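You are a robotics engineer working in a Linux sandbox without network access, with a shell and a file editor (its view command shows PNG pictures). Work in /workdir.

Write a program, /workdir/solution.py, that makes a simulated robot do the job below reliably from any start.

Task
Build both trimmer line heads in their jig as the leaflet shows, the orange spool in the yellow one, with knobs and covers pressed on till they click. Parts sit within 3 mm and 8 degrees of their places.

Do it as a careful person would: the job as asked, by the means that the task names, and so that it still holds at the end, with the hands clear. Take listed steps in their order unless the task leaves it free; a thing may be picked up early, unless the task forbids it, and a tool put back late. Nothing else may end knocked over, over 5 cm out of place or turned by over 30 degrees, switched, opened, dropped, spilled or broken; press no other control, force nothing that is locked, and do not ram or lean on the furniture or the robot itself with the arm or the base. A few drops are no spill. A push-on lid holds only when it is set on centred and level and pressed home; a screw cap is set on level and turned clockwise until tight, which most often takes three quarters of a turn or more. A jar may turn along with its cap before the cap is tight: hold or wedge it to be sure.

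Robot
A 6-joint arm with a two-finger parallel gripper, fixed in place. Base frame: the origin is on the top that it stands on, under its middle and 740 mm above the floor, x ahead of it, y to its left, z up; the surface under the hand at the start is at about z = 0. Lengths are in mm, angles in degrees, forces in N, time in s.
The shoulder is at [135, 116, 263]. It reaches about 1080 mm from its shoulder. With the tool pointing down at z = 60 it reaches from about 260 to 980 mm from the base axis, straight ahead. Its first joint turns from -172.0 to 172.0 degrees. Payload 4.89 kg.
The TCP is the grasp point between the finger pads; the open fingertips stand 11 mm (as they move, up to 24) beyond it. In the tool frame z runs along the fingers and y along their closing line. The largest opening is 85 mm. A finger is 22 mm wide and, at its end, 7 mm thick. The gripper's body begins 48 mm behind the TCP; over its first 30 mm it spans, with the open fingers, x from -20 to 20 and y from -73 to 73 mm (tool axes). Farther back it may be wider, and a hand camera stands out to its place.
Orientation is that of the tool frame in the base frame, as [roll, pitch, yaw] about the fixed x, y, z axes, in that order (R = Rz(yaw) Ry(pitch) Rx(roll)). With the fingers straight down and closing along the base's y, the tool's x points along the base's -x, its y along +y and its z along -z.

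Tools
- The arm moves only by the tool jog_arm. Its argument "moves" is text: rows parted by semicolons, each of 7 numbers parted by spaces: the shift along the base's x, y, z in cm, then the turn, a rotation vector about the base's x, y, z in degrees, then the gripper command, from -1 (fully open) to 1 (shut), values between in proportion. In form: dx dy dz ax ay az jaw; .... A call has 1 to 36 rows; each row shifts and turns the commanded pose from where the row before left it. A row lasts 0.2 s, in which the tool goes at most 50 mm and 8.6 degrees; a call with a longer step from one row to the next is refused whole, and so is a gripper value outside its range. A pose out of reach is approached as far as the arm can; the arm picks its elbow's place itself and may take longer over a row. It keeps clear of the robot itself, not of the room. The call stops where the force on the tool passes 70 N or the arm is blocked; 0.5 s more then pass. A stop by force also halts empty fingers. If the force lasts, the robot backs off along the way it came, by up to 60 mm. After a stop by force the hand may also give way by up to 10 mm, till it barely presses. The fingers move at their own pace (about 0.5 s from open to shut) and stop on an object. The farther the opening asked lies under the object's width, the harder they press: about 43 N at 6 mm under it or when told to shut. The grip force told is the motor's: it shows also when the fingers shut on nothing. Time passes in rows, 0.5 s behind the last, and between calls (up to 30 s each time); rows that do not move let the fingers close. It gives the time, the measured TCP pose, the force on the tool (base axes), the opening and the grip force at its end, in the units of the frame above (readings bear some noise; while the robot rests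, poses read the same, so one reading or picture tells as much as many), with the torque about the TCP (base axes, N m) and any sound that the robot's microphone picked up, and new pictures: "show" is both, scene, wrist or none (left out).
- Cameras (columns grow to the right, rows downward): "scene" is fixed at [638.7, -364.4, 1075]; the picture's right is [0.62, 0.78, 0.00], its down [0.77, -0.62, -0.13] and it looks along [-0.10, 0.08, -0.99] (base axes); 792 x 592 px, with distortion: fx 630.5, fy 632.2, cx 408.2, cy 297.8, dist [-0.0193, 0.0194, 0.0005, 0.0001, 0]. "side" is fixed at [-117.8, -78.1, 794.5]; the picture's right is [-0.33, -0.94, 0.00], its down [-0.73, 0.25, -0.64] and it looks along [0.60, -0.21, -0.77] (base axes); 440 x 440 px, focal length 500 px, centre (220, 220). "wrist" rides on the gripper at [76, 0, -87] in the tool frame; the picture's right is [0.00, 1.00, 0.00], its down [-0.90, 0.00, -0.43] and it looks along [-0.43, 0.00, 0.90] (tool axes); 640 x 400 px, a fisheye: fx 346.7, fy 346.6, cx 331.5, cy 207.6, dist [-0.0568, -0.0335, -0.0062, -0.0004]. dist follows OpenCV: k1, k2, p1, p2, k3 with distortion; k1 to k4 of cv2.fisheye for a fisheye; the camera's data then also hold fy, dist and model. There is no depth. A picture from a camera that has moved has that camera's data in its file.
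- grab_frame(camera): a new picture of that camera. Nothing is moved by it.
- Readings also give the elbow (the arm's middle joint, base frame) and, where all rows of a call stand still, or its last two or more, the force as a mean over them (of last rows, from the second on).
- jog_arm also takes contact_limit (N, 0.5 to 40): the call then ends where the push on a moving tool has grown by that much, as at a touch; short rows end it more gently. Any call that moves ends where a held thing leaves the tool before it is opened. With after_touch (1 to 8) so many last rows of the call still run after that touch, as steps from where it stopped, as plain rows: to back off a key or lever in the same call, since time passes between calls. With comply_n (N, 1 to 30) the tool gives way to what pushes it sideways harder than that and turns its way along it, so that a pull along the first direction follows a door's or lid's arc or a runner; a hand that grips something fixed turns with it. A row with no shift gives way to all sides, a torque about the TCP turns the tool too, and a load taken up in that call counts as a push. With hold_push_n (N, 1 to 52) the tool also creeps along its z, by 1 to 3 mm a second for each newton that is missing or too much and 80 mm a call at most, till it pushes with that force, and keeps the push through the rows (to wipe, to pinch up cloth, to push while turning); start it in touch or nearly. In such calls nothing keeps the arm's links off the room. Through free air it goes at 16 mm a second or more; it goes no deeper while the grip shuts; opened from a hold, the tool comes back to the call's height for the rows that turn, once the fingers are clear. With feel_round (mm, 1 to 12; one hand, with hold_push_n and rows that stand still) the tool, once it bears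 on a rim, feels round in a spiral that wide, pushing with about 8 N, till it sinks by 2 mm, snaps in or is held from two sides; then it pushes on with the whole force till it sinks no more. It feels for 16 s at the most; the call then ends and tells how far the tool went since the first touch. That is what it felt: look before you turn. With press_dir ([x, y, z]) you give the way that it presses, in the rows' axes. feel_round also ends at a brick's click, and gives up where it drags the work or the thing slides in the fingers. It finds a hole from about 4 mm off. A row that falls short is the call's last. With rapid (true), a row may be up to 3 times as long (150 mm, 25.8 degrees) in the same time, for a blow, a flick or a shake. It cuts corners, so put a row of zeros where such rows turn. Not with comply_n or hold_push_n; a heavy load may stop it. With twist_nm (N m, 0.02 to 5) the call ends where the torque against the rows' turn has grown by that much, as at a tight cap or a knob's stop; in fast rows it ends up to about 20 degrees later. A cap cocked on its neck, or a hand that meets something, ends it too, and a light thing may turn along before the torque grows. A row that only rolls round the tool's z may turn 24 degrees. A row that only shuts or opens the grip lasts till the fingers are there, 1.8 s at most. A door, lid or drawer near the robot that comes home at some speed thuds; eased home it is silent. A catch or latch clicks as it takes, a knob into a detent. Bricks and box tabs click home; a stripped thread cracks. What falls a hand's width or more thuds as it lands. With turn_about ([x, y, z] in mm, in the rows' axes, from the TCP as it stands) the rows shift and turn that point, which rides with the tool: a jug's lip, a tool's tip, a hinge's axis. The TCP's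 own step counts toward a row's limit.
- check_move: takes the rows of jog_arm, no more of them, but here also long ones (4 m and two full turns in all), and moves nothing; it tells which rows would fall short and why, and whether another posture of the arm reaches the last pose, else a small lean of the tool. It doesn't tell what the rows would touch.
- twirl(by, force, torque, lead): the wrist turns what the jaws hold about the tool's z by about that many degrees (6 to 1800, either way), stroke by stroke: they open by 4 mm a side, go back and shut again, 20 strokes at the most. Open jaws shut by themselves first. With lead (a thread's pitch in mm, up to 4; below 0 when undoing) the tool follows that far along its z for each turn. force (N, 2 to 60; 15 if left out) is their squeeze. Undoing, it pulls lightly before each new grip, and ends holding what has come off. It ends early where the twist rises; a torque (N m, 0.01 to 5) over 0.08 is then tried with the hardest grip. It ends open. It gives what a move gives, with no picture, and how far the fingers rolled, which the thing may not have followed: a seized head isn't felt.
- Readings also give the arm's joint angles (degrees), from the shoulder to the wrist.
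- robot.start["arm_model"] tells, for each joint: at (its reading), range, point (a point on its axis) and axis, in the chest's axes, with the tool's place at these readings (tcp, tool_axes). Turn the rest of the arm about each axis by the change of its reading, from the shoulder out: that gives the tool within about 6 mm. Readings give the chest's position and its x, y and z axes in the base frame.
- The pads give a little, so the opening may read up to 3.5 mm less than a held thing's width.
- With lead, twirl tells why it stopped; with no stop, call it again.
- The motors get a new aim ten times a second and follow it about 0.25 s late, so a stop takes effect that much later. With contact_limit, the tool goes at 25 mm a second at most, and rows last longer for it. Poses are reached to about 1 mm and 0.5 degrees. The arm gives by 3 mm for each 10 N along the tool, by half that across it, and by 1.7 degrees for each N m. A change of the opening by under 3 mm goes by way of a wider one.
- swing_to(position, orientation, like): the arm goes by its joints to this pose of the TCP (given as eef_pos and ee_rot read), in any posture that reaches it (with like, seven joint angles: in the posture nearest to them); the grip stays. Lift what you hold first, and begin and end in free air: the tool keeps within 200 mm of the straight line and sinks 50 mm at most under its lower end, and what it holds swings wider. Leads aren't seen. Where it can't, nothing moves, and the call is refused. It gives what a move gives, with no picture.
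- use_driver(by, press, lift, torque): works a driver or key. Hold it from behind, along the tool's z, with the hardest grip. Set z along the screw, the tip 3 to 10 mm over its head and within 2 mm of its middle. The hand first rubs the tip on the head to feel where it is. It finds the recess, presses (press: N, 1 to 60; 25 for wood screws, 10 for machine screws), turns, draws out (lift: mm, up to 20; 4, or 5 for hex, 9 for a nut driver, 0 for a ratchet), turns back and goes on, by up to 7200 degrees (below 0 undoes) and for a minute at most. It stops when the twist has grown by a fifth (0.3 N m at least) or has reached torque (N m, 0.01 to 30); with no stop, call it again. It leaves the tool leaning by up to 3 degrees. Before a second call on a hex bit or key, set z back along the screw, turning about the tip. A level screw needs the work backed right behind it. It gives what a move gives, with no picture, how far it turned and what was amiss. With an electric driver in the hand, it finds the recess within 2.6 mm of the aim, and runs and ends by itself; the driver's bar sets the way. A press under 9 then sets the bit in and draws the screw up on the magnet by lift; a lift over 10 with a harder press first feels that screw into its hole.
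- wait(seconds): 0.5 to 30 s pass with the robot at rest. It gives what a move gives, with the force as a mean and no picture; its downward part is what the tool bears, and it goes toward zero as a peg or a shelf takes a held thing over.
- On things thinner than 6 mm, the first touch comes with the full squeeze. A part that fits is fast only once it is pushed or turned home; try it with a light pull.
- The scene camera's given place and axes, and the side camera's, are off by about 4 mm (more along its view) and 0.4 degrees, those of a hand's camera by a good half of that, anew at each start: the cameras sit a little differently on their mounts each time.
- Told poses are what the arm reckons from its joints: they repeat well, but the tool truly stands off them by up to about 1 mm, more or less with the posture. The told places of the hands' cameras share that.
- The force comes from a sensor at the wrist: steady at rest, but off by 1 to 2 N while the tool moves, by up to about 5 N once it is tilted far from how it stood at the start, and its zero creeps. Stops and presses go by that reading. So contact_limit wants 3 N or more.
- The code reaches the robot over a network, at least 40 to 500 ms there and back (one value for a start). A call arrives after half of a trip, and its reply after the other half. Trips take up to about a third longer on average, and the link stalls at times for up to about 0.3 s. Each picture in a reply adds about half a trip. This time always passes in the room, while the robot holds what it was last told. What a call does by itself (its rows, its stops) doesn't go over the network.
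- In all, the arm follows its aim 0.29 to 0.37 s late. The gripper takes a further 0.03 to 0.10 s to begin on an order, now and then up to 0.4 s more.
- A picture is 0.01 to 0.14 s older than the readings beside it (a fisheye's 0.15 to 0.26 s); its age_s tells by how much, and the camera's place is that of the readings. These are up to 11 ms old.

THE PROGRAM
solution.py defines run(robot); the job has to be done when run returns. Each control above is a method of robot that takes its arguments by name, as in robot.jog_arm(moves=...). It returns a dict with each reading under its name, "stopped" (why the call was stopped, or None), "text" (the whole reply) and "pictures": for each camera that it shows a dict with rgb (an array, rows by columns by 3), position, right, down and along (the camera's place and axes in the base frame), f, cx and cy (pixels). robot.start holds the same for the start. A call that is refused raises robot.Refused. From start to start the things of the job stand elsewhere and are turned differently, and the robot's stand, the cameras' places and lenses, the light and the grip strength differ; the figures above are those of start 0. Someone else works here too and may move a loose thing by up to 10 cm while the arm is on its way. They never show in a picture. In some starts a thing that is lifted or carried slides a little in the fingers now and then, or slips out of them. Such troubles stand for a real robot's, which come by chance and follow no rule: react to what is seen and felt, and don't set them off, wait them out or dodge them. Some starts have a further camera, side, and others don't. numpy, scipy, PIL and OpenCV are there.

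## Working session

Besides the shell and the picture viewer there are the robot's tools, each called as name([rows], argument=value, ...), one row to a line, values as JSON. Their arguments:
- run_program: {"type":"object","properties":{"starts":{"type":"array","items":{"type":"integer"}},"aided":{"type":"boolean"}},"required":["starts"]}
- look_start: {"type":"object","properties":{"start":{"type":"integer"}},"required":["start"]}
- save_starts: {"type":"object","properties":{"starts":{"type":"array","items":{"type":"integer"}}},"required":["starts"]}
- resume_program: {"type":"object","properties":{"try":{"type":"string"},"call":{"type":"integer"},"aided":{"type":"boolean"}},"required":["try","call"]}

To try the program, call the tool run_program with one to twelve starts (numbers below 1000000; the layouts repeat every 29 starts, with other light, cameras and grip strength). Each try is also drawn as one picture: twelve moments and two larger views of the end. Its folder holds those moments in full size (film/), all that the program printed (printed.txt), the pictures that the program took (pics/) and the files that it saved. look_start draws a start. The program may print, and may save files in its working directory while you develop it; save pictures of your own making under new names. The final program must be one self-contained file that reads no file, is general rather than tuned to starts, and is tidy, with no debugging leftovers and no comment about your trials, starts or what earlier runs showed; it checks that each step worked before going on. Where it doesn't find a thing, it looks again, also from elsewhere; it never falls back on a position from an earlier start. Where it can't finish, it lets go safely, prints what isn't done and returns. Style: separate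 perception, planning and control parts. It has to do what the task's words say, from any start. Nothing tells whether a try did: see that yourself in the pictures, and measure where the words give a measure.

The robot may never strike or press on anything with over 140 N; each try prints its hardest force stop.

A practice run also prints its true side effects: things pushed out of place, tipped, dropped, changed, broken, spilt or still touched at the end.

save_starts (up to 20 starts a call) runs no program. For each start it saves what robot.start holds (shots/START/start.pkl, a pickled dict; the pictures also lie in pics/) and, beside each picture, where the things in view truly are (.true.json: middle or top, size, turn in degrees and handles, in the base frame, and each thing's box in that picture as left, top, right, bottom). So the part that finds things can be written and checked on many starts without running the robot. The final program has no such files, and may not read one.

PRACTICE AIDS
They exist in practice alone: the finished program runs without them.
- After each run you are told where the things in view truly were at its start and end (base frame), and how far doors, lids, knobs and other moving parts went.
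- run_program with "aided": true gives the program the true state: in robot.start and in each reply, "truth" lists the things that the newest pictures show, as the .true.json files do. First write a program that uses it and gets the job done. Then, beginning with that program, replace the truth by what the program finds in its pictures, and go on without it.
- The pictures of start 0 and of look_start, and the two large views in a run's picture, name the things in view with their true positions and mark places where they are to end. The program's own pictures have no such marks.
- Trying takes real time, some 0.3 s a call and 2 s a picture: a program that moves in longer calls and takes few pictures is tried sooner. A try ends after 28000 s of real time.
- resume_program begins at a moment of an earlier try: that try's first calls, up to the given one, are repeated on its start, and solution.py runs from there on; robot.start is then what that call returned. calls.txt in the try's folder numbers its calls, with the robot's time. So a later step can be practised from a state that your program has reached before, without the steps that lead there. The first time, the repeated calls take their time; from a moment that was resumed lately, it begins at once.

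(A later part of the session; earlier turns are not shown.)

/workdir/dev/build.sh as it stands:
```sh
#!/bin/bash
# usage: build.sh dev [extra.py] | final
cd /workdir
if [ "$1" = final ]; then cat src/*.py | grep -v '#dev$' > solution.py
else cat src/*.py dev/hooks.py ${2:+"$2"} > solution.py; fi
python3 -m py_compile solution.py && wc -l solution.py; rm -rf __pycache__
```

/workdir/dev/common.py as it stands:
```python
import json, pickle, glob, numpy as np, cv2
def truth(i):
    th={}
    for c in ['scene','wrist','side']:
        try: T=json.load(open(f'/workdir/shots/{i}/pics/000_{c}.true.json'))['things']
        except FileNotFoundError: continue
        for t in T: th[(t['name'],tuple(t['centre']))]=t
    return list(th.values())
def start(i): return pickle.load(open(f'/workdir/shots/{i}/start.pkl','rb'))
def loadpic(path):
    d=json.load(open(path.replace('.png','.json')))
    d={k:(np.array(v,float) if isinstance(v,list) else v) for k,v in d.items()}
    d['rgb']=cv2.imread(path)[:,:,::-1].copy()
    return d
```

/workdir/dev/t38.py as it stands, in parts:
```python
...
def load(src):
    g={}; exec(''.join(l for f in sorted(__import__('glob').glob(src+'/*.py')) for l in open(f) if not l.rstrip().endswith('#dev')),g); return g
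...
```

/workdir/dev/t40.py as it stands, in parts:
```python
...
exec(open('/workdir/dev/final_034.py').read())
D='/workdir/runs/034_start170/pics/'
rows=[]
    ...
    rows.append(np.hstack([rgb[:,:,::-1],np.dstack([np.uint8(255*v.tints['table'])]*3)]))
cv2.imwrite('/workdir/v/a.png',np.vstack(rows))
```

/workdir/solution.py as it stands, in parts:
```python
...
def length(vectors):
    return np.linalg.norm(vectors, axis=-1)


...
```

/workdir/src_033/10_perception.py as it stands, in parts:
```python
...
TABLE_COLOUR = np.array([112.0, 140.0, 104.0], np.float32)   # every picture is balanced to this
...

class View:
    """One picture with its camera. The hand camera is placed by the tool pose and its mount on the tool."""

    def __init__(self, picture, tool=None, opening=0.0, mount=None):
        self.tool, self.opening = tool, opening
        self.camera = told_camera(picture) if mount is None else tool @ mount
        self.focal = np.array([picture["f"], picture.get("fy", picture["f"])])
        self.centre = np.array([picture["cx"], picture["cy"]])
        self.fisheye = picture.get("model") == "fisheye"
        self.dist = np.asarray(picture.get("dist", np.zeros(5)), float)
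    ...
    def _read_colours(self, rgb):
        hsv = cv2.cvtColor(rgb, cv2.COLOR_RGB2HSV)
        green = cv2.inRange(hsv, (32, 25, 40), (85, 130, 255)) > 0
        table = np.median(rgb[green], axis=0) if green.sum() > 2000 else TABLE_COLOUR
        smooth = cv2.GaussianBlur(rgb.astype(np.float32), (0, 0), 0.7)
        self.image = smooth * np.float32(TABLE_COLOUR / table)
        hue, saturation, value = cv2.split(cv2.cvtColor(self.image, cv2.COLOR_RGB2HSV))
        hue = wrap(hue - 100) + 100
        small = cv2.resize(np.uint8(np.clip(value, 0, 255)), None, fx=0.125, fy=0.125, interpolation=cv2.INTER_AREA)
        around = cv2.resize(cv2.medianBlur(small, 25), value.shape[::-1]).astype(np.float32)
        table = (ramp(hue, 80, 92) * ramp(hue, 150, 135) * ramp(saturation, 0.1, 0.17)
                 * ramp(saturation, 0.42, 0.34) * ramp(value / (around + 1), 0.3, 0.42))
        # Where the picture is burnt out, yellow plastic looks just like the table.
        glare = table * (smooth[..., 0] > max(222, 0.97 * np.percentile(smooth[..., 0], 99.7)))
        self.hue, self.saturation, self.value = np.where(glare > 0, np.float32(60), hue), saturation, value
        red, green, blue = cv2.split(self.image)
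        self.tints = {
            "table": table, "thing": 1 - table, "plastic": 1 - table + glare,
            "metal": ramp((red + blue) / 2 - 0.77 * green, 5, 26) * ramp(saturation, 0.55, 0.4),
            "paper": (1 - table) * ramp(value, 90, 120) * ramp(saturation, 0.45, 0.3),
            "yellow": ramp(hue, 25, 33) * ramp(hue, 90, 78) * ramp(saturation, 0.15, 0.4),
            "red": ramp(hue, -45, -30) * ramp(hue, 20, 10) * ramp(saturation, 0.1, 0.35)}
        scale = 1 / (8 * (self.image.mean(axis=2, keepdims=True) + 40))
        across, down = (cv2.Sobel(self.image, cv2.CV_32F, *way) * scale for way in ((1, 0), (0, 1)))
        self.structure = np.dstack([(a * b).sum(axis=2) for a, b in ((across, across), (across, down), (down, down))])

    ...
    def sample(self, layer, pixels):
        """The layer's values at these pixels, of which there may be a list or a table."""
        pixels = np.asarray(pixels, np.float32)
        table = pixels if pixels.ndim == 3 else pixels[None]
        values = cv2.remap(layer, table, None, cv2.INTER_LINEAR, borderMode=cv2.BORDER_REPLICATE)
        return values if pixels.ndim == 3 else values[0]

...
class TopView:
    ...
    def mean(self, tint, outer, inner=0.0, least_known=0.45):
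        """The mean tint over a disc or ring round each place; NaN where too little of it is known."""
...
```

```bash
cd /workdir; ls shots | sort -n | tr '\n' ' '; nproc; python3 - <<'E'
import json
T=json.load(open('/workdir/shots/170/pics/000_scene.true.json'))
print(T.keys()); print(T['things'][0]); print([t['name'] for t in T['things']])
E
cat src/30_control.py
```

```text
0 1 2 3 4 5 6 7 8 9 10 11 12 13 14 15 16 17 18 19 20 21 22 23 24 25 26 27 28 29 30 31 32 33 34 35 36 37 38 39 145 146 170 1000 1001 1002 1003 1004 1005 1006 1007 1008 1009 1010 1011 1012 1013 1014 1015 1016 1017 1018 1019 1020 1021 1022 1023 1024 1025 1026 1027 1028 1029 1030 1031 1032 1033 1034 1035 1036 1037 1038 1039 1040 1041 1042 1043 1044 1045 1046 1047 1048 1049 1050 1051 1052 1053 1054 1055 1056 1057 1058 1059 1060 1061 1062 1063 1064 1065 1066 1067 1068 1069 1070 1071 1072 1073 1074 1075 1076 1077 1078 1079 1080 1081 1082 1083 1084 1085 1086 1087 1088 1089 1090 1091 1092 1093 1094 1095 1096 1097 1098 1099 2
dict_keys(['time_s', 'things'])
{'name': 'line eyelet', 'centre': [437.0, 16.0, 8.0], 'size': [11.0, 20.0, 16.0], 'yaw': 142.0, 'tilt': 0, 'foot_top_z': [0.0, 17.0], 'box': [180, 219, 196, 235]}
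['line eyelet', 'line eyelet', 'yellow housing', 'coil spring', 'orange line spool', 'line eyelet', 'line eyelet', 'red housing', 'coil spring', 'green line spool', 'bump knob', 'yellow cover', 'bump knob', 'red cover', 'line head leaflet']
# ======================================================================================
# Control
# ======================================================================================

class Arm:
    """Sends paths to the robot, and keeps its newest readings."""

    ROWS_PER_CALL = 36

    def __init__(self, robot):
        self.robot = robot
        self.reading = robot.start
        self.jaw = 1 - 2 * min(self.opening, FULL_OPENING) / FULL_OPENING
        self.mount = inverse(self.tool) @ told_camera(self.reading["pictures"]["wrist"])
        self.sounds = []
        self.load = None        # the held part, posed in the tool frame
        self.load_width = 0.0

    @property
    def tool(self):
        result = pose(self.reading["eef_pos"])
        result[:3, :3] = Rotation.from_euler("xyz", self.reading["ee_rot"], degrees=True).as_matrix()
        return result

    @property
    def opening(self):
        return self.reading["opening"]

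    @property
    def has_lost_load(self):
        return self.load is not None and self.opening < self.load_width - 3.0

    def _rows(self, start, poses):
        steps = ([*(goal[:3, 3] - last[:3, 3]) / 10, *turn_between(last, goal), self.jaw]
                 for last, goal in zip([start, *poses], poses))
        return "; ".join(" ".join(f"{value:.4f}" for value in step) for step in steps)

    def follow(self, poses, **options):
        """Runs one row to each pose. Returns why the arm stopped early, or None."""
        poses = [self.tool, *poses]
        for first in range(1, len(poses), self.ROWS_PER_CALL):
            rows = self._rows(poses[first - 1], poses[first:first + self.ROWS_PER_CALL])
            try:
                self.reading = self.robot.jog_arm(moves=rows, **options)
            except self.robot.Refused as refusal:
                raise Trouble(f"the robot refused a move: {refusal}") from refusal
            self.sounds += re.findall("[a-z]+", str(self.reading.get("heard") or ""))
            trace(self, poses[-1], options)  #dev
            if self.has_lost_load:
                raise Trouble(f"the {self.load} has slipped out")
            if self.reading["stopped"]:
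                return self.reading["stopped"]
        return None

    def can_follow(self, poses):
        poses = [self.tool, *poses]
        poses = poses[::int(np.ceil(len(poses) / (self.ROWS_PER_CALL - 1)))] + poses[-1:]
        return "fall short" not in self.robot.check_move(moves=self._rows(poses[0], poses[1:]))["text"]

    def travel(self, poses):
        """Follows a path through free air."""
        stopped = self.follow(poses)
        if not stopped and length(self.tool[:3, 3] - poses[-1][:3, 3]) > 2.0:
            stopped = self.follow(straight(self.tool, poses[-1], 20))
        if stopped:
            raise Trouble(f"the arm stopped on its way: {stopped}")

    def go(self, room, goal, opening=None):
        """Travels round what is in the room; the opening changes only once the fingers are above it all."""
        if opening is None:
            opening = self.opening
        elif abs(opening - self.opening) > 2:
            too_low = room.travel_height() - lowest_point(self.tool, min(opening, self.opening))
            if too_low > 1:
                self.rise(too_low)
            self.jaw = 1 - 2 * opening / FULL_OPENING
        self.travel(plan_route(room, self.tool, goal, (self.opening, opening), self.load))

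    def can_go(self, room, goal, opening, further):
        """Whether there is a way to the goal, and on from there to a further pose."""
        try:
            return self.can_follow(plan_route(room, self.tool, goal, (opening,), self.load) + [further])
        except Trouble:
            return False

    def rise(self, by):
        self.travel(straight(self.tool, shifted(self.tool, by * UP), 12))

    def sink(self, by, limit):
        """Goes straight down until the push has grown by the limit. Returns why it stopped early, or None."""
        return self.follow(straight(self.tool, shifted(self.tool, -by * UP), 3), contact_limit=limit)

    def settle(self, goal, tolerance, point=(0, 0, 0)):
        """Brings a point of the tool frame exactly over its nearby goal.

        Very small steps do not move the arm, so each try goes by way of a short swerve.
        """
        for attempt in range(9):
            miss = length((apply(self.tool, point) - apply(goal, point))[:2])
            turn = turn_between(self.tool, goal)
            slack = 1 + attempt / 10
            note('settle', attempt, (apply(self.tool, point) - apply(goal, point)), turn)  #dev
            if miss < tolerance * slack and length(turn) < 0.45 * slack and abs(self.tool[2, 3] - goal[2, 3]) < 0.9:
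                return
            self.travel(straight(self.tool, shifted(goal, (1.8, 1.8, 2.5)), 12) + [goal, goal])

    def push(self, force, **options):
        """Bears down along the tool with that force for a second."""
        self.follow([self.tool] * 5, hold_push_n=force, **options)

    def jiggle(self, force):
        """Bears down with that force while the hand goes round a tiny circle and rocks about the upright."""
        start = self.tool
        turned = shifted(start, -start[:3, 3])
        circle = [pose(start[:3, 3] + 1.5 * heading(angle), np.sin(np.radians(2 * angle + 45)) * UP) @ turned
                  for angle in range(0, 405, 45)]
        self.follow([start, start, *circle, start, start], hold_push_n=force)

    def set_opening(self, opening):
        self.jaw = float(np.clip(1 - 2 * opening / FULL_OPENING, -1, 1))
        self.follow([self.tool])

    def let_go(self):
        self.load = None
        self.set_opening(self.load_width + 8)

    def look(self):
        """A picture of the hand camera, taken at rest."""
        self.follow([self.tool], show="wrist")
        return View(self.reading["pictures"]["wrist"], self.tool, self.opening, self.mount)

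    def overview(self, camera="scene"):
        return View(self.robot.grab_frame(camera=camera)["pictures"][camera])
```

```bash
cd /workdir/dev; cat > t41.py <<'E'
import sys, os, glob
from common import *
np.set_printoptions(precision=2,suppress=True,linewidth=200)
seen={}
for d in glob.glob('/workdir/shots/*'): seen[int(d.split('/')[-1])]=d
for d in glob.glob('/workdir/runs/*_start*'):
    n=d.split('start')[-1]
    if n.isdigit() and os.path.exists(d+'/pics/000_scene.png'): seen.setdefault(int(n),d)
def est(rgb):
    s=cv2.resize(rgb,None,fx=.25,fy=.25,interpolation=cv2.INTER_AREA).reshape(-1,3).astype(float)
    s=s[(s.min(1)>30)&(s.max(1)<250)]
    r,g,b=np.log(s).T; G=g-(r+b)/2; T=(r-b)/2
    H,ge,te=np.histogram2d(G,T,[np.arange(.08,.6,.01),np.arange(-.5,.6,.01)])
    H=cv2.GaussianBlur(H,(0,0),2); i,j=np.unravel_index(H.argmax(),H.shape)
    m=np.hypot(G-ge[i]-.005,T-te[j]-.005)<.07
    return np.median(G[m]),np.median(T[m]),np.median(s[m][:,1]),m.sum()/(rgb.size/48)
out={}
for n,d in sorted(seen.items()):
    for c in ('wrist','scene','side'):
        f=f'{d}/pics/000_{c}.png'
        if os.path.exists(f):
            rgb=cv2.imread(f)[:,:,::-1].copy()
            hsv=cv2.cvtColor(rgb,cv2.COLOR_RGB2HSV); old=(cv2.inRange(hsv,(32,25,40),(85,130,255))>0).mean()
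            out.setdefault(c,[]).append((n,*est(rgb),old))
pickle.dump(out,open('/tmp/casts.pkl','wb'))
for c,v in out.items():
    v=np.array(v); print(c,len(v))
    for k,name in ((1,'green'),(2,'warm'),(3,'level'),(4,'share')):
        o=np.argsort(v[:,k]); print('  ',name,np.percentile(v[:,k],[0,2,10,50,90,98,100]),'low',v[o[:6],0].astype(int),'high',v[o[::-1][:6],0].astype(int))
    bad=v[v[:,5]<0.6*v[:,4]]; print('  old mask poor:\n',bad)
E
python3 t41.py
```

```text
wrist 220
   green [0.05 0.16 0.18 0.21 0.23 0.25 0.27] low [ 163  134 1049  170 1032 1099] high [   8 1033 1090   15   18  146]
   warm [-0.04  0.01  0.04  0.08  0.11  0.15  0.27] low [  15 1096 1032 1066 1083 1015] high [ 170 1049  163 1043  134   25]
   level [113.   138.38 149.9  184.5  219.   235.   237.  ] low [ 152    6 1051 1038  166    8] high [  12  126  156   40 1083  155]
   share [0.05 0.26 0.36 0.45 0.53 0.6  0.65] low [ 155 1063   40 1040 1091 1099] high [ 123  125 1056  149   38 1069]
  old mask poor:
 [[ 134.      0.05    0.15  144.      0.37    0.01]
 [ 163.      0.05    0.21  148.      0.52    0.  ]
 [ 170.      0.16    0.27  156.      0.41    0.  ]
 [1043.      0.18    0.2   174.      0.38    0.  ]
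 [1049.      0.15    0.24  179.      0.39    0.  ]]
scene 220
   green [0.17 0.19 0.2  0.23 0.25 0.26 0.26] low [ 21 128 106   1 100 167] high [  30 1090   17  118 1033 1003]
   warm [-0.04  0.    0.03  0.09  0.12  0.15  0.18] low [1015  135   21 1083  124 1097] high [ 123 1025   76   28  175    7]
   level [101.   115.38 125.9  143.   164.1  177.   193.  ] low [ 125 1036   16   21 1049  144] high [1070  112   11  137  167  104]
   share [0.19 0.33 0.38 0.49 0.59 0.64 0.7 ] low [ 151 1081 1095  125 1079 1050] high [1045 1085  150  157 1022  144]
  old mask poor:
 [[123.     0.2    0.18 134.     0.59   0.29]]
side 220
   green [0.19 0.19 0.21 0.23 0.25 0.26 0.28] low [ 130 1075 1032  106  120  132] high [1033  109 1078  171 1002  149]
   warm [-0.03 -0.    0.04  0.08  0.12  0.16  0.22] low [1007    0 1029 1084 1088 1035] high [ 120 1075   23  171 1058 1055]
   level [ 93.   118.38 129.   147.   170.1  183.62 197.  ] low [ 171   30    2    0 1046  107] high [ 112  127  137 1019  132  130]
   share [0.18 0.28 0.35 0.45 0.5  0.54 0.61] low [1082 1008 1037 1039  171   15] high [1096 1034  168  135  120 1040]
  old mask poor:
 [[ 120.      0.19    0.22  145.      0.54    0.  ]
 [1075.      0.19    0.19  126.      0.45    0.11]]
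```

```bash
cd /workdir/dev; cat > t42.py <<'E'
import sys, os, glob
from common import *
np.set_printoptions(precision=2,suppress=True,linewidth=200)
src=open('t41.py').read(); exec(src[src.index('def est'):src.index('out={}')])
def f(n): return (glob.glob(f'/workdir/shots/{n}/pics/000_wrist.png')+glob.glob(f'/workdir/runs/*_start{n}/pics/000_wrist.png'))[0]
ims=[cv2.resize(cv2.imread(f(n)),(400,250)) for n in (134,163,170,1043,1049,15,1096,152,155)]
for im,n in zip(ims,(134,163,170,1043,1049,15,1096,152,155)): cv2.putText(im,str(n),(5,20),0,.7,(255,255,255),2)
cv2.imwrite('/workdir/v/a.png',np.vstack([np.hstack(ims[i:i+3]) for i in (0,3,6)]))
for r in ('034_start170','033_start163','034_start164'):
    v=np.array([est(cv2.imread(p)[:,:,::-1].copy()) for p in sorted(glob.glob(f'/workdir/runs/{r}/pics/*_wrist.png'))])
    print(r,len(v)); print(np.percentile(v,[0,5,25,50,75,95,100],axis=0).T)
E
python3 t42.py
```

```text
034_start170 57
[[  0.12   0.13   0.13   0.14   0.16   0.17   0.17]
 [  0.24   0.24   0.25   0.25   0.26   0.28   0.28]
 [127.   135.6  156.   171.   185.   194.8  203.  ]
 [  0.37   0.37   0.48   0.53   0.63   0.68   0.76]]
033_start163 147
[[  0.05   0.2    0.21   0.21   0.22   0.23   0.24]
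 [  0.12   0.12   0.12   0.13   0.13   0.14   0.21]
 [139.   156.3  179.   189.   197.   208.7  222.  ]
 [  0.28   0.32   0.43   0.55   0.66   0.73   0.79]]
034_start164 101
[[  0.18   0.18   0.19   0.19   0.2    0.21   0.23]
 [  0.08   0.09   0.09   0.09   0.09   0.1    0.11]
 [120.   160.   180.   193.   201.   213.   236.  ]
 [  0.32   0.36   0.44   0.52   0.62   0.76   0.8 ]]
```

View /workdir/v/a.png

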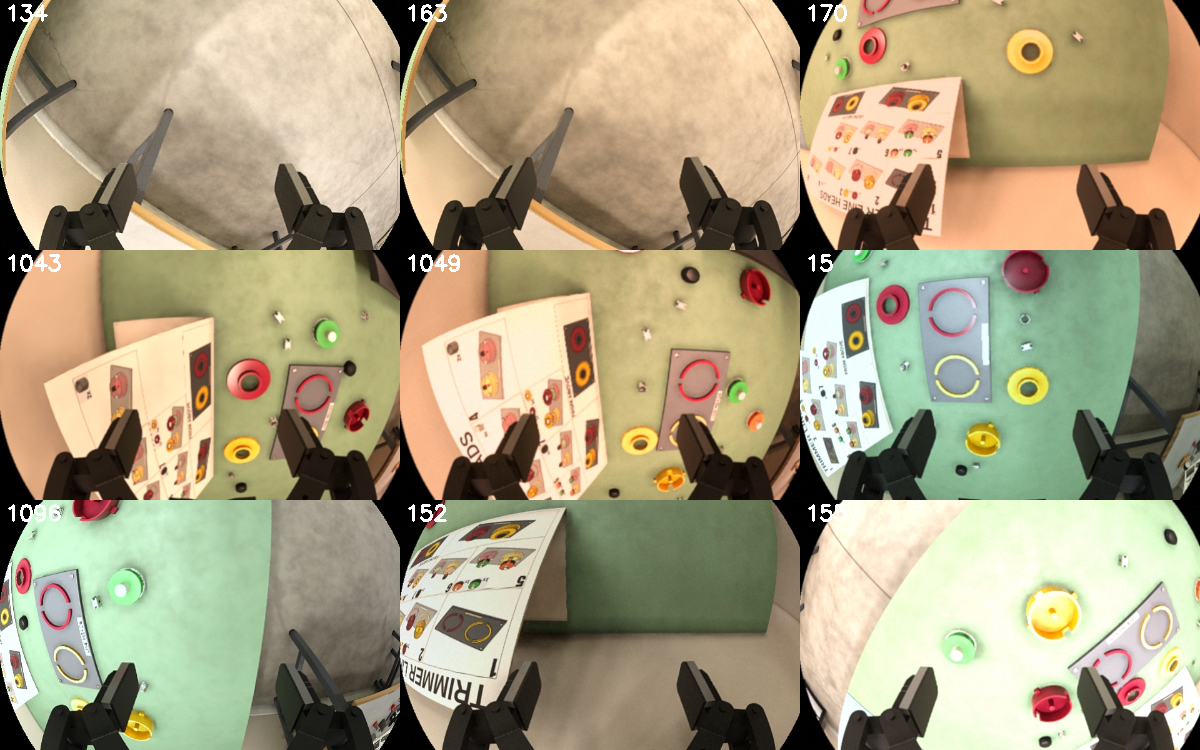

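```bash
cd /workdir; python3 - <<'E'
p='src/10_perception.py'; s=open(p).read()
old='''        hsv = cv2.cvtColor(rgb, cv2.COLOR_RGB2HSV)
        green = cv2.inRange(hsv, (32, 25, 40), (85, 130, 255)) > 0
        table = np.median(rgb[green], axis=0) if green.sum() > 2000 else TABLE_COLOUR
        smooth = cv2.GaussianBlur(rgb.astype(np.float32), (0, 0), 0.7)
        self.image = smooth * np.float32(TABLE_COLOUR / table)
'''
new='''        smooth = cv2.GaussianBlur(rgb.astype(np.float32), (0, 0), 0.7)
        self.image = smooth * (TABLE_COLOUR / table_colour(smooth))
'''
assert old in s; s=s.replace(old,new)
old='''class View:
'''
new='''def table_colour(image):
    """The colour that the green table has in a picture, be its cast warm or cool."""
    pixels = image[::3, ::3].reshape(-1, 3)
    pixels = pixels[pixels.min(axis=1) > 28]
    red, green, blue = np.log(pixels).T
    shades = np.stack([green - (red + blue) / 2, (red - blue) / 2], axis=1)        # how green, and how warm
    chosen = (abs(shades - (0.27, 0.1)) < (0.18, 0.33)).all(axis=1)
    for _ in range(2):
        if chosen.sum() > 200:
            chosen = (length(shades - np.median(shades[chosen], axis=0)) < 0.1) & (shades[:, 0] > 0.06)
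    return np.median(pixels[chosen], axis=0) if chosen.sum() > 200 else TABLE_COLOUR


class View:
'''
assert s.count(old)==1; s=s.replace(old,new)
open(p,'w').write(s)
E
dev/build.sh final; cd dev; cat > t43.py <<'E'
import sys, os, glob, random
from common import *
exec(open('/workdir/solution.py').read())
np.set_printoptions(precision=3,suppress=True,linewidth=200)
fs=sorted(glob.glob('/workdir/runs/03[34]*/pics/*.png')+glob.glob('/workdir/runs/028*/pics/*.png')+glob.glob('/workdir/shots/*/pics/*.png'))
random.seed(0); fs=random.sample(fs,2500)
def cast(rgb,t,gain=1):
    lin=(rgb/255.)**2.2*np.exp(2.2*np.array([t*1.35,0,-t*0.65]))*gain
    return np.uint8(255*np.clip(lin,0,1)**(1/2.2))
def sh(c): r,g,b=np.log(c); return np.array([g-(r+b)/2,(r-b)/2,g])
res=[];res2=[]
for k,f in enumerate(fs):
    rgb=cv2.imread(f)[:,:,::-1].copy()
    hsv=cv2.cvtColor(rgb,cv2.COLOR_RGB2HSV); g=cv2.inRange(hsv,(32,25,40),(85,130,255))>0
    if g.sum()<2000: continue
    old=np.median(rgb[g],axis=0); sm=cv2.GaussianBlur(rgb.astype(np.float32),(0,0),.7); new=table_colour(sm)
    res.append((sh(new)-sh(old),f))
    if k%5==0:
        for t in (-.2,.2):
            c=cast(rgb,t,0.6); n2=table_colour(cv2.GaussianBlur(c.astype(np.float32),(0,0),.7)); res2.append((sh(n2)-sh(cast(new,t,0.6).astype(float)),f,t,sh(cast(new,t,0.6).astype(float))))
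for R in (res,res2):
    d=np.array([r[0] for r in R]); print(len(d)); print(np.percentile(d,[0,1,10,50,90,99,100],axis=0).T)
    for i in np.argsort(-length(d[:,:2]))[:10]: print(R[i])
E
python3 t43.py
```

```text
1870 solution.py
2470
[[-0.046 -0.012 -0.004 -0.     0.003  0.005  0.011]
 [-0.005 -0.003 -0.002  0.     0.002  0.004  0.006]
 [-0.058 -0.012 -0.003  0.     0.004  0.011  0.047]]
(array([-0.046,  0.   , -0.015]), '/workdir/runs/034_start167/pics/221_wrist.png')
(array([-0.033, -0.001, -0.009]), '/workdir/runs/028_start147/pics/247_wrist.png')
(array([-0.029,  0.001, -0.016]), '/workdir/runs/028_start147/pics/257_wrist.png')
(array([-0.026, -0.   , -0.004]), '/workdir/runs/034_start174/pics/186_wrist.png')
(array([-0.026,  0.005, -0.015]), '/workdir/runs/028_start140/pics/317_wrist.png')
(array([-0.026,  0.   ,  0.001]), '/workdir/shots/1063/pics/000_wrist.png')
(array([-0.023,  0.003, -0.022]), '/workdir/runs/034_start168/pics/330_wrist.png')
(array([-0.023,  0.004, -0.002]), '/workdir/runs/028_start151/pics/298_wrist.png')
(array([-0.022,  0.002, -0.014]), '/workdir/runs/028_start142/pics/198_wrist.png')
(array([-0.021,  0.002, -0.006]), '/workdir/runs/034_start171/pics/003_wrist.png')
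990
[[-0.204 -0.04  -0.004 -0.     0.004  0.008  0.054]
 [-0.041 -0.005 -0.003 -0.     0.003  0.005  0.11 ]
 [-0.317 -0.034 -0.002  0.001  0.005  0.014  0.194]]
(array([-0.204,  0.11 , -0.225]), '/workdir/shots/1082/pics/000_side.png', -0.2, array([ 0.295, -0.123,  4.736]))
(array([-0.198,  0.104, -0.317]), '/workdir/shots/1082/pics/000_scene.png', -0.2, array([ 0.294, -0.108,  4.913]))
(array([-0.204,  0.065,  0.041]), '/workdir/shots/1033/pics/000_side.png', -0.2, array([ 0.345, -0.134,  4.654]))
(array([-0.2  ,  0.068,  0.194]), '/workdir/runs/033_start162/pics/042_scene.png', -0.2, array([ 0.309, -0.144,  4.771]))
(array([-0.2  ,  0.065,  0.154]), '/workdir/shots/20/pics/000_scene.png', -0.2, array([ 0.318, -0.106,  4.7  ]))
(array([-0.197,  0.06 , -0.101]), '/workdir/shots/1018/pics/000_side.png', -0.2, array([ 0.31 , -0.15 ,  4.804]))
(array([-0.176,  0.081, -0.203]), '/workdir/shots/27/pics/000_scene.png', -0.2, array([ 0.31 , -0.087,  4.7  ]))
(array([-0.171, -0.041,  0.027]), '/workdir/runs/033_start155/pics/120_wrist.png', -0.2, array([ 0.25 , -0.153,  5.278]))
(array([-0.144, -0.007,  0.053]), '/workdir/runs/033_start155/pics/136_wrist.png', -0.2, array([ 0.263, -0.153,  5.252]))
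(array([-0.141, -0.021,  0.038]), '/workdir/runs/033_start155/pics/127_wrist.png', -0.2, array([ 0.239, -0.153,  5.268]))
```

```bash
cd /workdir; python3 - <<'E'
p='src/10_perception.py'; s=open(p).read()
s=s.replace("green - (red + blue) / 2, (red - blue) / 2], axis=1)        # how green","green - 0.38 * red - 0.62 * blue, (red - blue) / 2], axis=1)       # how green")
s=s.replace("(abs(shades - (0.27, 0.1)) < (0.18, 0.33))","(abs(shades - (0.29, 0.1)) < (0.16, 0.33))")
s=s.replace("(shades[:, 0] > 0.06)","(shades[:, 0] > 0.1)")
open(p,'w').write(s)
E
dev/build.sh final; cd dev; python3 t43.py; cat > t40.py <<'E'
import sys, os, glob
from common import *
exec(open('/workdir/solution.py').read())
rows=[]
for f in sys.argv[1:]:
    p=loadpic('/workdir/'+f+'.png'); v=View(p)
    rgb=p['rgb']
    rows.append(cv2.resize(np.hstack([rgb[:,:,::-1],np.uint8(np.clip(v.image[:,:,::-1],0,255)),np.dstack([np.uint8(255*v.tints['table'])]*3)]),(1296,270),interpolation=cv2.INTER_AREA))
cv2.imwrite('/workdir/v/a.png',np.vstack(rows))
E
python3 t40.py runs/034_start170/pics/003_wrist runs/034_start170/pics/037_wrist runs/034_start167/pics/221_wrist runs/028_start147/pics/247_wrist
```

```text
1870 solution.py
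2470
[[-0.044 -0.012 -0.004 -0.     0.003  0.006  0.033]
 [-0.005 -0.003 -0.002  0.     0.002  0.004  0.006]
 [-0.062 -0.02  -0.004 -0.     0.003  0.011  0.051]]
(array([-0.044,  0.   , -0.024]), '/workdir/runs/034_start167/pics/221_wrist.png')
(array([ 0.033,  0.002, -0.001]), '/workdir/runs/033_start155/pics/436_wrist.png')
(array([-0.032, -0.001, -0.01 ]), '/workdir/runs/028_start147/pics/247_wrist.png')
(array([ 0.03 ,  0.005, -0.024]), '/workdir/runs/028_start141/pics/170_wrist.png')
(array([-0.03 ,  0.001, -0.018]), '/workdir/runs/028_start147/pics/257_wrist.png')
(array([-0.026, -0.   , -0.004]), '/workdir/runs/034_start174/pics/186_wrist.png')
(array([-0.026,  0.005, -0.016]), '/workdir/runs/028_start140/pics/317_wrist.png')
(array([-0.023,  0.004, -0.027]), '/workdir/runs/034_start168/pics/330_wrist.png')
(array([ 0.023,  0.003, -0.003]), '/workdir/runs/028_start151/pics/117_wrist.png')
(array([-0.022,  0.004, -0.007]), '/workdir/runs/028_start151/pics/298_wrist.png')
990
[[-0.02  -0.009 -0.004 -0.     0.004  0.007  0.011]
 [-0.006 -0.005 -0.003 -0.     0.003  0.005  0.006]
 [-0.021 -0.006 -0.003  0.001  0.005  0.016  0.035]]
(array([-0.02 ,  0.   ,  0.003]), '/workdir/runs/028_start151/pics/117_wrist.png', -0.2, array([ 0.25 , -0.134,  5.303]))
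(array([-0.014,  0.002,  0.004]), '/workdir/runs/033_start155/pics/092_wrist.png', -0.2, array([ 0.226, -0.159,  5.298]))
(array([-0.013, -0.   , -0.005]), '/workdir/runs/028_start144/pics/242_scene.png', 0.2, array([0.168, 0.328, 4.522]))
(array([-0.012, -0.001, -0.003]), '/workdir/runs/033_start154/pics/419_wrist.png', 0.2, array([0.182, 0.299, 4.575]))
(array([0.011, 0.002, 0.002]), '/workdir/runs/033_start155/pics/369_wrist.png', 0.2, array([0.062, 0.251, 5.303]))
(array([-0.01 , -0.003, -0.003]), '/workdir/runs/033_start159/pics/011_wrist.png', 0.2, array([0.174, 0.268, 4.718]))
(array([-0.01 , -0.001,  0.002]), '/workdir/runs/034_start169/pics/323_wrist.png', 0.2, array([0.147, 0.283, 4.812]))
(array([-0.01 , -0.001,  0.002]), '/workdir/runs/033_start155/pics/369_wrist.png', -0.2, array([ 0.205, -0.149,  5.303]))
(array([-0.007,  0.006, -0.004]), '/workdir/runs/033_start154/pics/419_wrist.png', -0.2, array([ 0.318, -0.113,  4.575]))
(array([-0.009, -0.001, -0.005]), '/workdir/runs/033_start153/pics/247_wrist.png', -0.2, array([ 0.287, -0.069,  4.575]))
```

View /workdir/v/a.png

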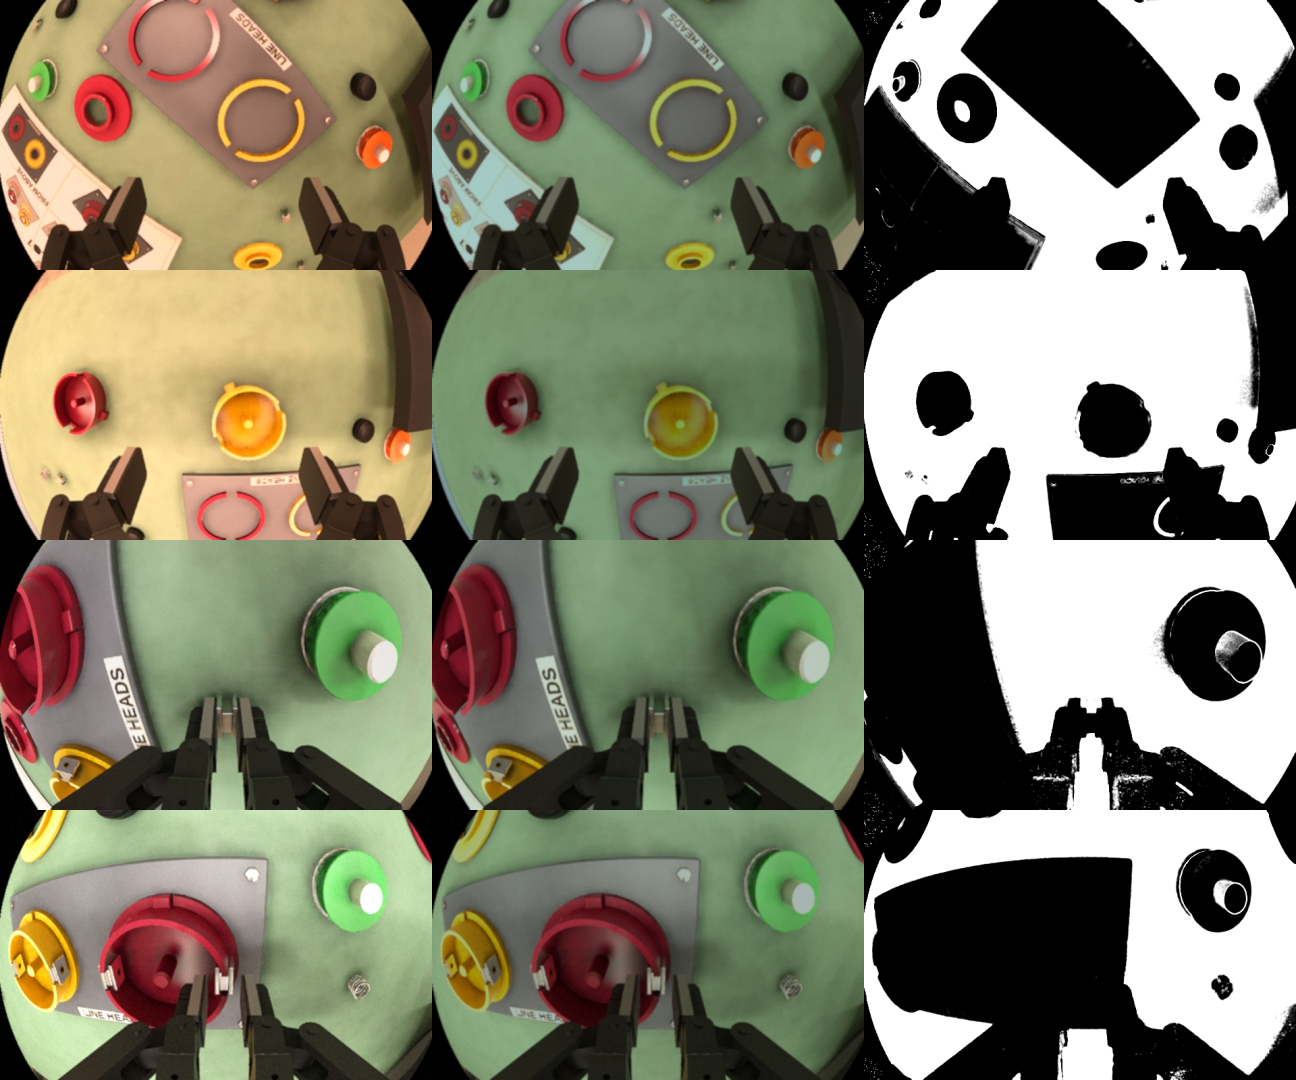

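save_starts(starts=[1100,1101,1102,1103,1104,1105,1106,1107,1108,1109,1110,1111,1112,1113,1114,1115,1116,1117,1118,1119])

```text
shots/1100: start.pkl, pics/000_scene.true.json, pics/000_wrist.true.json, pics/000_side.true.json
shots/1101: start.pkl, pics/000_scene.true.json, pics/000_wrist.true.json, pics/000_side.true.json
shots/1102: start.pkl, pics/000_scene.true.json, pics/000_wrist.true.json, pics/000_side.true.json
shots/1103: start.pkl, pics/000_scene.true.json, pics/000_wrist.true.json, pics/000_side.true.json
shots/1104: start.pkl, pics/000_scene.true.json, pics/000_wrist.true.json, pics/000_side.true.json
shots/1105: start.pkl, pics/000_scene.true.json, pics/000_wrist.true.json, pics/000_side.true.json
shots/1106: start.pkl, pics/000_scene.true.json, pics/000_wrist.true.json, pics/000_side.true.json
shots/1107: start.pkl, pics/000_scene.true.json, pics/000_wrist.true.json, pics/000_side.true.json
shots/1108: start.pkl, pics/000_scene.true.json, pics/000_wrist.true.json, pics/000_side.true.json
shots/1109: start.pkl, pics/000_scene.true.json, pics/000_wrist.true.json, pics/000_side.true.json
shots/1110: start.pkl, pics/000_scene.true.json, pics/000_wrist.true.json, pics/000_side.true.json
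shots/1111: start.pkl, pics/000_scene.true.json, pics/000_wrist.true.json, pics/000_side.true.json
shots/1112: start.pkl, pics/000_scene.true.json, pics/000_wrist.true.json, pics/000_side.true.json
shots/1113: start.pkl, pics/000_scene.true.json, pics/000_wrist.true.json, pics/000_side.true.json
shots/1114: start.pkl, pics/000_scene.true.json, pics/000_wrist.true.json, pics/000_side.true.json
shots/1115: start.pkl, pics/000_scene.true.json, pics/000_wrist.true.json, pics/000_side.true.json
shots/1116: start.pkl, pics/000_scene.true.json, pics/000_wrist.true.json, pics/000_side.true.json
shots/1117: start.pkl, pics/000_scene.true.json, pics/000_wrist.true.json, pics/000_side.true.json
shots/1118: start.pkl, pics/000_scene.true.json, pics/000_wrist.true.json, pics/000_side.true.json
shots/1119: start.pkl, pics/000_scene.true.json, pics/000_wrist.true.json, pics/000_side.true.json
```

save_starts(starts=[1120,1121,1122,1123,1124,1125,1126,1127,1128,1129,1130,1131,1132,1133,1134,1135,1136,1137,1138,1139])

```text
shots/1120: start.pkl, pics/000_scene.true.json, pics/000_wrist.true.json, pics/000_side.true.json
shots/1121: start.pkl, pics/000_scene.true.json, pics/000_wrist.true.json, pics/000_side.true.json
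shots/1122: start.pkl, pics/000_scene.true.json, pics/000_wrist.true.json, pics/000_side.true.json
shots/1123: start.pkl, pics/000_scene.true.json, pics/000_wrist.true.json, pics/000_side.true.json
shots/1124: start.pkl, pics/000_scene.true.json, pics/000_wrist.true.json, pics/000_side.true.json
shots/1125: start.pkl, pics/000_scene.true.json, pics/000_wrist.true.json, pics/000_side.true.json
shots/1126: start.pkl, pics/000_scene.true.json, pics/000_wrist.true.json, pics/000_side.true.json
shots/1127: start.pkl, pics/000_scene.true.json, pics/000_wrist.true.json, pics/000_side.true.json
shots/1128: start.pkl, pics/000_scene.true.json, pics/000_wrist.true.json, pics/000_side.true.json
shots/1129: start.pkl, pics/000_scene.true.json, pics/000_wrist.true.json, pics/000_side.true.json
shots/1130: start.pkl, pics/000_scene.true.json, pics/000_wrist.true.json, pics/000_side.true.json
shots/1131: start.pkl, pics/000_scene.true.json, pics/000_wrist.true.json, pics/000_side.true.json
shots/1132: start.pkl, pics/000_scene.true.json, pics/000_wrist.true.json, pics/000_side.true.json
shots/1133: start.pkl, pics/000_scene.true.json, pics/000_wrist.true.json, pics/000_side.true.json
shots/1134: start.pkl, pics/000_scene.true.json, pics/000_wrist.true.json, pics/000_side.true.json
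shots/1135: start.pkl, pics/000_scene.true.json, pics/000_wrist.true.json, pics/000_side.true.json
shots/1136: start.pkl, pics/000_scene.true.json, pics/000_wrist.true.json, pics/000_side.true.json
shots/1137: start.pkl, pics/000_scene.true.json, pics/000_wrist.true.json, pics/000_side.true.json
shots/1138: start.pkl, pics/000_scene.true.json, pics/000_wrist.true.json, pics/000_side.true.json
shots/1139: start.pkl, pics/000_scene.true.json, pics/000_wrist.true.json, pics/000_side.true.json
```

save_starts(starts=[1140,1141,1142,1143,1144,1145,1146,1147,1148,1149,1150,1151,1152,1153,1154,1155,1156,1157,1158,1159])

```text
shots/1140: start.pkl, pics/000_scene.true.json, pics/000_wrist.true.json, pics/000_side.true.json
shots/1141: start.pkl, pics/000_scene.true.json, pics/000_wrist.true.json, pics/000_side.true.json
shots/1142: start.pkl, pics/000_scene.true.json, pics/000_wrist.true.json, pics/000_side.true.json
shots/1143: start.pkl, pics/000_scene.true.json, pics/000_wrist.true.json, pics/000_side.true.json
shots/1144: start.pkl, pics/000_scene.true.json, pics/000_wrist.true.json, pics/000_side.true.json
shots/1145: start.pkl, pics/000_scene.true.json, pics/000_wrist.true.json, pics/000_side.true.json
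shots/1146: start.pkl, pics/000_scene.true.json, pics/000_wrist.true.json, pics/000_side.true.json
shots/1147: start.pkl, pics/000_scene.true.json, pics/000_wrist.true.json, pics/000_side.true.json
shots/1148: start.pkl, pics/000_scene.true.json, pics/000_wrist.true.json, pics/000_side.true.json
shots/1149: start.pkl, pics/000_scene.true.json, pics/000_wrist.true.json, pics/000_side.true.json
shots/1150: start.pkl, pics/000_scene.true.json, pics/000_wrist.true.json, pics/000_side.true.json
shots/1151: start.pkl, pics/000_scene.true.json, pics/000_wrist.true.json, pics/000_side.true.json
shots/1152: start.pkl, pics/000_scene.true.json, pics/000_wrist.true.json, pics/000_side.true.json
shots/1153: start.pkl, pics/000_scene.true.json, pics/000_wrist.true.json, pics/000_side.true.json
shots/1154: start.pkl, pics/000_scene.true.json, pics/000_wrist.true.json, pics/000_side.true.json
shots/1155: start.pkl, pics/000_scene.true.json, pics/000_wrist.true.json, pics/000_side.true.json
shots/1156: start.pkl, pics/000_scene.true.json, pics/000_wrist.true.json, pics/000_side.true.json
shots/1157: start.pkl, pics/000_scene.true.json, pics/000_wrist.true.json, pics/000_side.true.json
shots/1158: start.pkl, pics/000_scene.true.json, pics/000_wrist.true.json, pics/000_side.true.json
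shots/1159: start.pkl, pics/000_scene.true.json, pics/000_wrist.true.json, pics/000_side.true.json
```

save_starts(starts=[1160,1161,1162,1163,1164,1165,1166,1167,1168,1169,1170,1171,1172,1173,1174,1175,1176,1177,1178,1179])

```text
shots/1160: start.pkl, pics/000_scene.true.json, pics/000_wrist.true.json, pics/000_side.true.json
shots/1161: start.pkl, pics/000_scene.true.json, pics/000_wrist.true.json, pics/000_side.true.json
shots/1162: start.pkl, pics/000_scene.true.json, pics/000_wrist.true.json, pics/000_side.true.json
shots/1163: start.pkl, pics/000_scene.true.json, pics/000_wrist.true.json, pics/000_side.true.json
shots/1164: start.pkl, pics/000_scene.true.json, pics/000_wrist.true.json, pics/000_side.true.json
shots/1165: start.pkl, pics/000_scene.true.json, pics/000_wrist.true.json, pics/000_side.true.json
shots/1166: start.pkl, pics/000_scene.true.json, pics/000_wrist.true.json, pics/000_side.true.json
shots/1167: start.pkl, pics/000_scene.true.json, pics/000_wrist.true.json, pics/000_side.true.json
shots/1168: start.pkl, pics/000_scene.true.json, pics/000_wrist.true.json, pics/000_side.true.json
shots/1169: start.pkl, pics/000_scene.true.json, pics/000_wrist.true.json, pics/000_side.true.json
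shots/1170: start.pkl, pics/000_scene.true.json, pics/000_wrist.true.json, pics/000_side.true.json
shots/1171: start.pkl, pics/000_scene.true.json, pics/000_wrist.true.json, pics/000_side.true.json
shots/1172: start.pkl, pics/000_scene.true.json, pics/000_wrist.true.json, pics/000_side.true.json
shots/1173: start.pkl, pics/000_scene.true.json, pics/000_wrist.true.json, pics/000_side.true.json
shots/1174: start.pkl, pics/000_scene.true.json, pics/000_wrist.true.json, pics/000_side.true.json
shots/1175: start.pkl, pics/000_scene.true.json, pics/000_wrist.true.json, pics/000_side.true.json
shots/1176: start.pkl, pics/000_scene.true.json, pics/000_wrist.true.json, pics/000_side.true.json
shots/1177: start.pkl, pics/000_scene.true.json, pics/000_wrist.true.json, pics/000_side.true.json
shots/1178: start.pkl, pics/000_scene.true.json, pics/000_wrist.true.json, pics/000_side.true.json
shots/1179: start.pkl, pics/000_scene.true.json, pics/000_wrist.true.json, pics/000_side.true.json
```

save_starts(starts=[1180,1181,1182,1183,1184,1185,1186,1187,1188,1189,1190,1191,1192,1193,1194,1195,1196,1197,1198,1199])

```text
shots/1180: start.pkl, pics/000_scene.true.json, pics/000_wrist.true.json, pics/000_side.true.json
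shots/1181: start.pkl, pics/000_scene.true.json, pics/000_wrist.true.json, pics/000_side.true.json
shots/1182: start.pkl, pics/000_scene.true.json, pics/000_wrist.true.json, pics/000_side.true.json
shots/1183: start.pkl, pics/000_scene.true.json, pics/000_wrist.true.json, pics/000_side.true.json
shots/1184: start.pkl, pics/000_scene.true.json, pics/000_wrist.true.json, pics/000_side.true.json
shots/1185: start.pkl, pics/000_scene.true.json, pics/000_wrist.true.json, pics/000_side.true.json
shots/1186: start.pkl, pics/000_scene.true.json, pics/000_wrist.true.json, pics/000_side.true.json
shots/1187: start.pkl, pics/000_scene.true.json, pics/000_wrist.true.json, pics/000_side.true.json
shots/1188: start.pkl, pics/000_scene.true.json, pics/000_wrist.true.json, pics/000_side.true.json
shots/1189: start.pkl, pics/000_scene.true.json, pics/000_wrist.true.json, pics/000_side.true.json
shots/1190: start.pkl, pics/000_scene.true.json, pics/000_wrist.true.json, pics/000_side.true.json
shots/1191: start.pkl, pics/000_scene.true.json, pics/000_wrist.true.json, pics/000_side.true.json
shots/1192: start.pkl, pics/000_scene.true.json, pics/000_wrist.true.json, pics/000_side.true.json
shots/1193: start.pkl, pics/000_scene.true.json, pics/000_wrist.true.json, pics/000_side.true.json
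shots/1194: start.pkl, pics/000_scene.true.json, pics/000_wrist.true.json, pics/000_side.true.json
shots/1195: start.pkl, pics/000_scene.true.json, pics/000_wrist.true.json, pics/000_side.true.json
shots/1196: start.pkl, pics/000_scene.true.json, pics/000_wrist.true.json, pics/000_side.true.json
shots/1197: start.pkl, pics/000_scene.true.json, pics/000_wrist.true.json, pics/000_side.true.json
shots/1198: start.pkl, pics/000_scene.true.json, pics/000_wrist.true.json, pics/000_side.true.json
shots/1199: start.pkl, pics/000_scene.true.json, pics/000_wrist.true.json, pics/000_side.true.json
```

```bash
cd /workdir/dev; cat > t44.py <<'E'
import sys, os, glob
from common import *
exec(open('/workdir/solution.py').read())
np.set_printoptions(precision=2,suppress=True,linewidth=200)
seen={}
for d in glob.glob('/workdir/shots/*'): seen[int(d.split('/')[-1])]=d
for d in glob.glob('/workdir/runs/*_start*'):
    n=d.split('start')[-1]
    if n.isdigit() and os.path.exists(d+'/pics/000_scene.png'): seen.setdefault(int(n),d)
out={}
for n,d in sorted(seen.items()):
    for c in ('wrist','scene'):
        f=f'{d}/pics/000_{c}.png'
        if os.path.exists(f):
            p=loadpic(f); rgb=p['rgb']; v=View(p); sm=cv2.GaussianBlur(rgb.astype(np.float32),(0,0),.7)
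            r,g,b=np.log(table_colour(sm)); m=cv2.erode(np.uint8(v.tints['table']>.9),np.ones((9,9)))>0
            if m.mean()<.05: continue
            G=rgb[...,1].astype(np.float32); noise=(G-cv2.GaussianBlur(G,(0,0),2))[m].std()/np.exp(g)*100
            gx=lambda I:np.hypot(cv2.Sobel(I,5,1,0),cv2.Sobel(I,5,0,1))
            a,bb=gx(G),gx(cv2.GaussianBlur(G,(0,0),2)); k=bb>np.percentile(bb,98)
            out.setdefault(c,[]).append((n,g-(r+b)/2,(r-b)/2,np.exp(g),noise,a[k].mean()/bb[k].mean(),(rgb.max(2)>250).mean()))
for c,v in out.items():
    v=np.array(v); print(c,len(v))
    for k,name in ((1,'green'),(2,'warm'),(3,'level'),(4,'noise'),(5,'sharp'),(6,'burnt')):
        o=np.argsort(v[:,k]); print('  ',name,np.percentile(v[:,k],[0,2,10,50,90,98,100]),'low',v[o[:6],0].astype(int),'high',v[o[::-1][:6],0].astype(int))
E
python3 t44.py
```

```text
wrist 320
   green [0.08 0.16 0.18 0.21 0.23 0.25 0.27] low [ 163  134  155 1063 1049 1169] high [   8   15 1033 1090 1130 1174]
   warm [-0.04  0.01  0.04  0.08  0.11  0.15  0.27] low [  15 1122 1177 1096 1032 1143] high [ 170 1049  163 1043  134 1194]
   level [ 99.62 128.09 149.78 184.94 219.53 243.27 254.23] low [ 134  152 1139  163 1179    6] high [ 155 1169 1063 1040  156 1085]
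   noise [0.47 0.52 0.58 0.81 1.27 1.54 2.84] low [1169 1187 1040   40 1005 1144] high [ 134  163 1195 1038    5  152]
   sharp [1.44 1.49 1.57 1.7  1.85 1.95 2.09] low [  76 1112 1000  158 1036 1157] high [ 116 1113 1042 1066  152 1033]
   burnt [0.   0.   0.   0.04 0.15 0.27 0.68] low [  35   76  105  104 1137 1139] high [ 155 1040 1169 1085 1063 1073]
scene 320
   green [0.17 0.19 0.2  0.22 0.25 0.26 0.27] low [  21  128 1150  106    1 1187] high [  30 1184 1033 1130 1191   17]
   warm [-0.04 -0.    0.03  0.08  0.12  0.15  0.19] low [1015  135 1129 1157 1184   21] high [ 123 1025   76   28  175    7]
   level [100.74 114.13 125.04 141.9  166.24 185.15 204.91] low [ 125 1161 1036   16 1189 1149] high [1127 1120 1070  112   11 1114]
   noise [0.61 0.65 0.71 1.01 1.57 1.79 2.07] low [1140  113 1120 1199 1087  164] high [1046 1123   29   21 1133  125]
   sharp [1.67 1.78 1.81 1.94 2.09 2.18 2.23] low [1048  154 1114 1021    5   38] high [ 109  138 1035  107 1179  100]
   burnt [0.   0.   0.   0.02 0.07 0.11 0.16] low [1161 1090  125  120 1091  136] high [1127  167 1120    1  170  117]
```

```bash
cd /workdir; ls runs | tail -3; diff -r src src_033; dev/build.sh dev
```

```text
034_start173
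034_start174
034_start175
diff -r src/10_perception.py src_033/10_perception.py
27,39d26
< def table_colour(image):
<     """The colour that the green table has in a picture, be its cast warm or cool."""
<     pixels = image[::3, ::3].reshape(-1, 3)
<     pixels = pixels[pixels.min(axis=1) > 28]
<     red, green, blue = np.log(pixels).T
<     shades = np.stack([green - 0.38 * red - 0.62 * blue, (red - blue) / 2], axis=1)       # how green, and how warm
<     chosen = (abs(shades - (0.29, 0.1)) < (0.16, 0.33)).all(axis=1)
<     for _ in range(2):
<         if chosen.sum() > 200:
<             chosen = (length(shades - np.median(shades[chosen], axis=0)) < 0.1) & (shades[:, 0] > 0.1)
<     return np.median(pixels[chosen], axis=0) if chosen.sum() > 200 else TABLE_COLOUR
< 
< 
52a40,42
>         hsv = cv2.cvtColor(rgb, cv2.COLOR_RGB2HSV)
>         green = cv2.inRange(hsv, (32, 25, 40), (85, 130, 255)) > 0
>         table = np.median(rgb[green], axis=0) if green.sum() > 2000 else TABLE_COLOUR
54c44
<         self.image = smooth * (TABLE_COLOUR / table_colour(smooth))
---
>         self.image = smooth * np.float32(TABLE_COLOUR / table)
1924 solution.py
```

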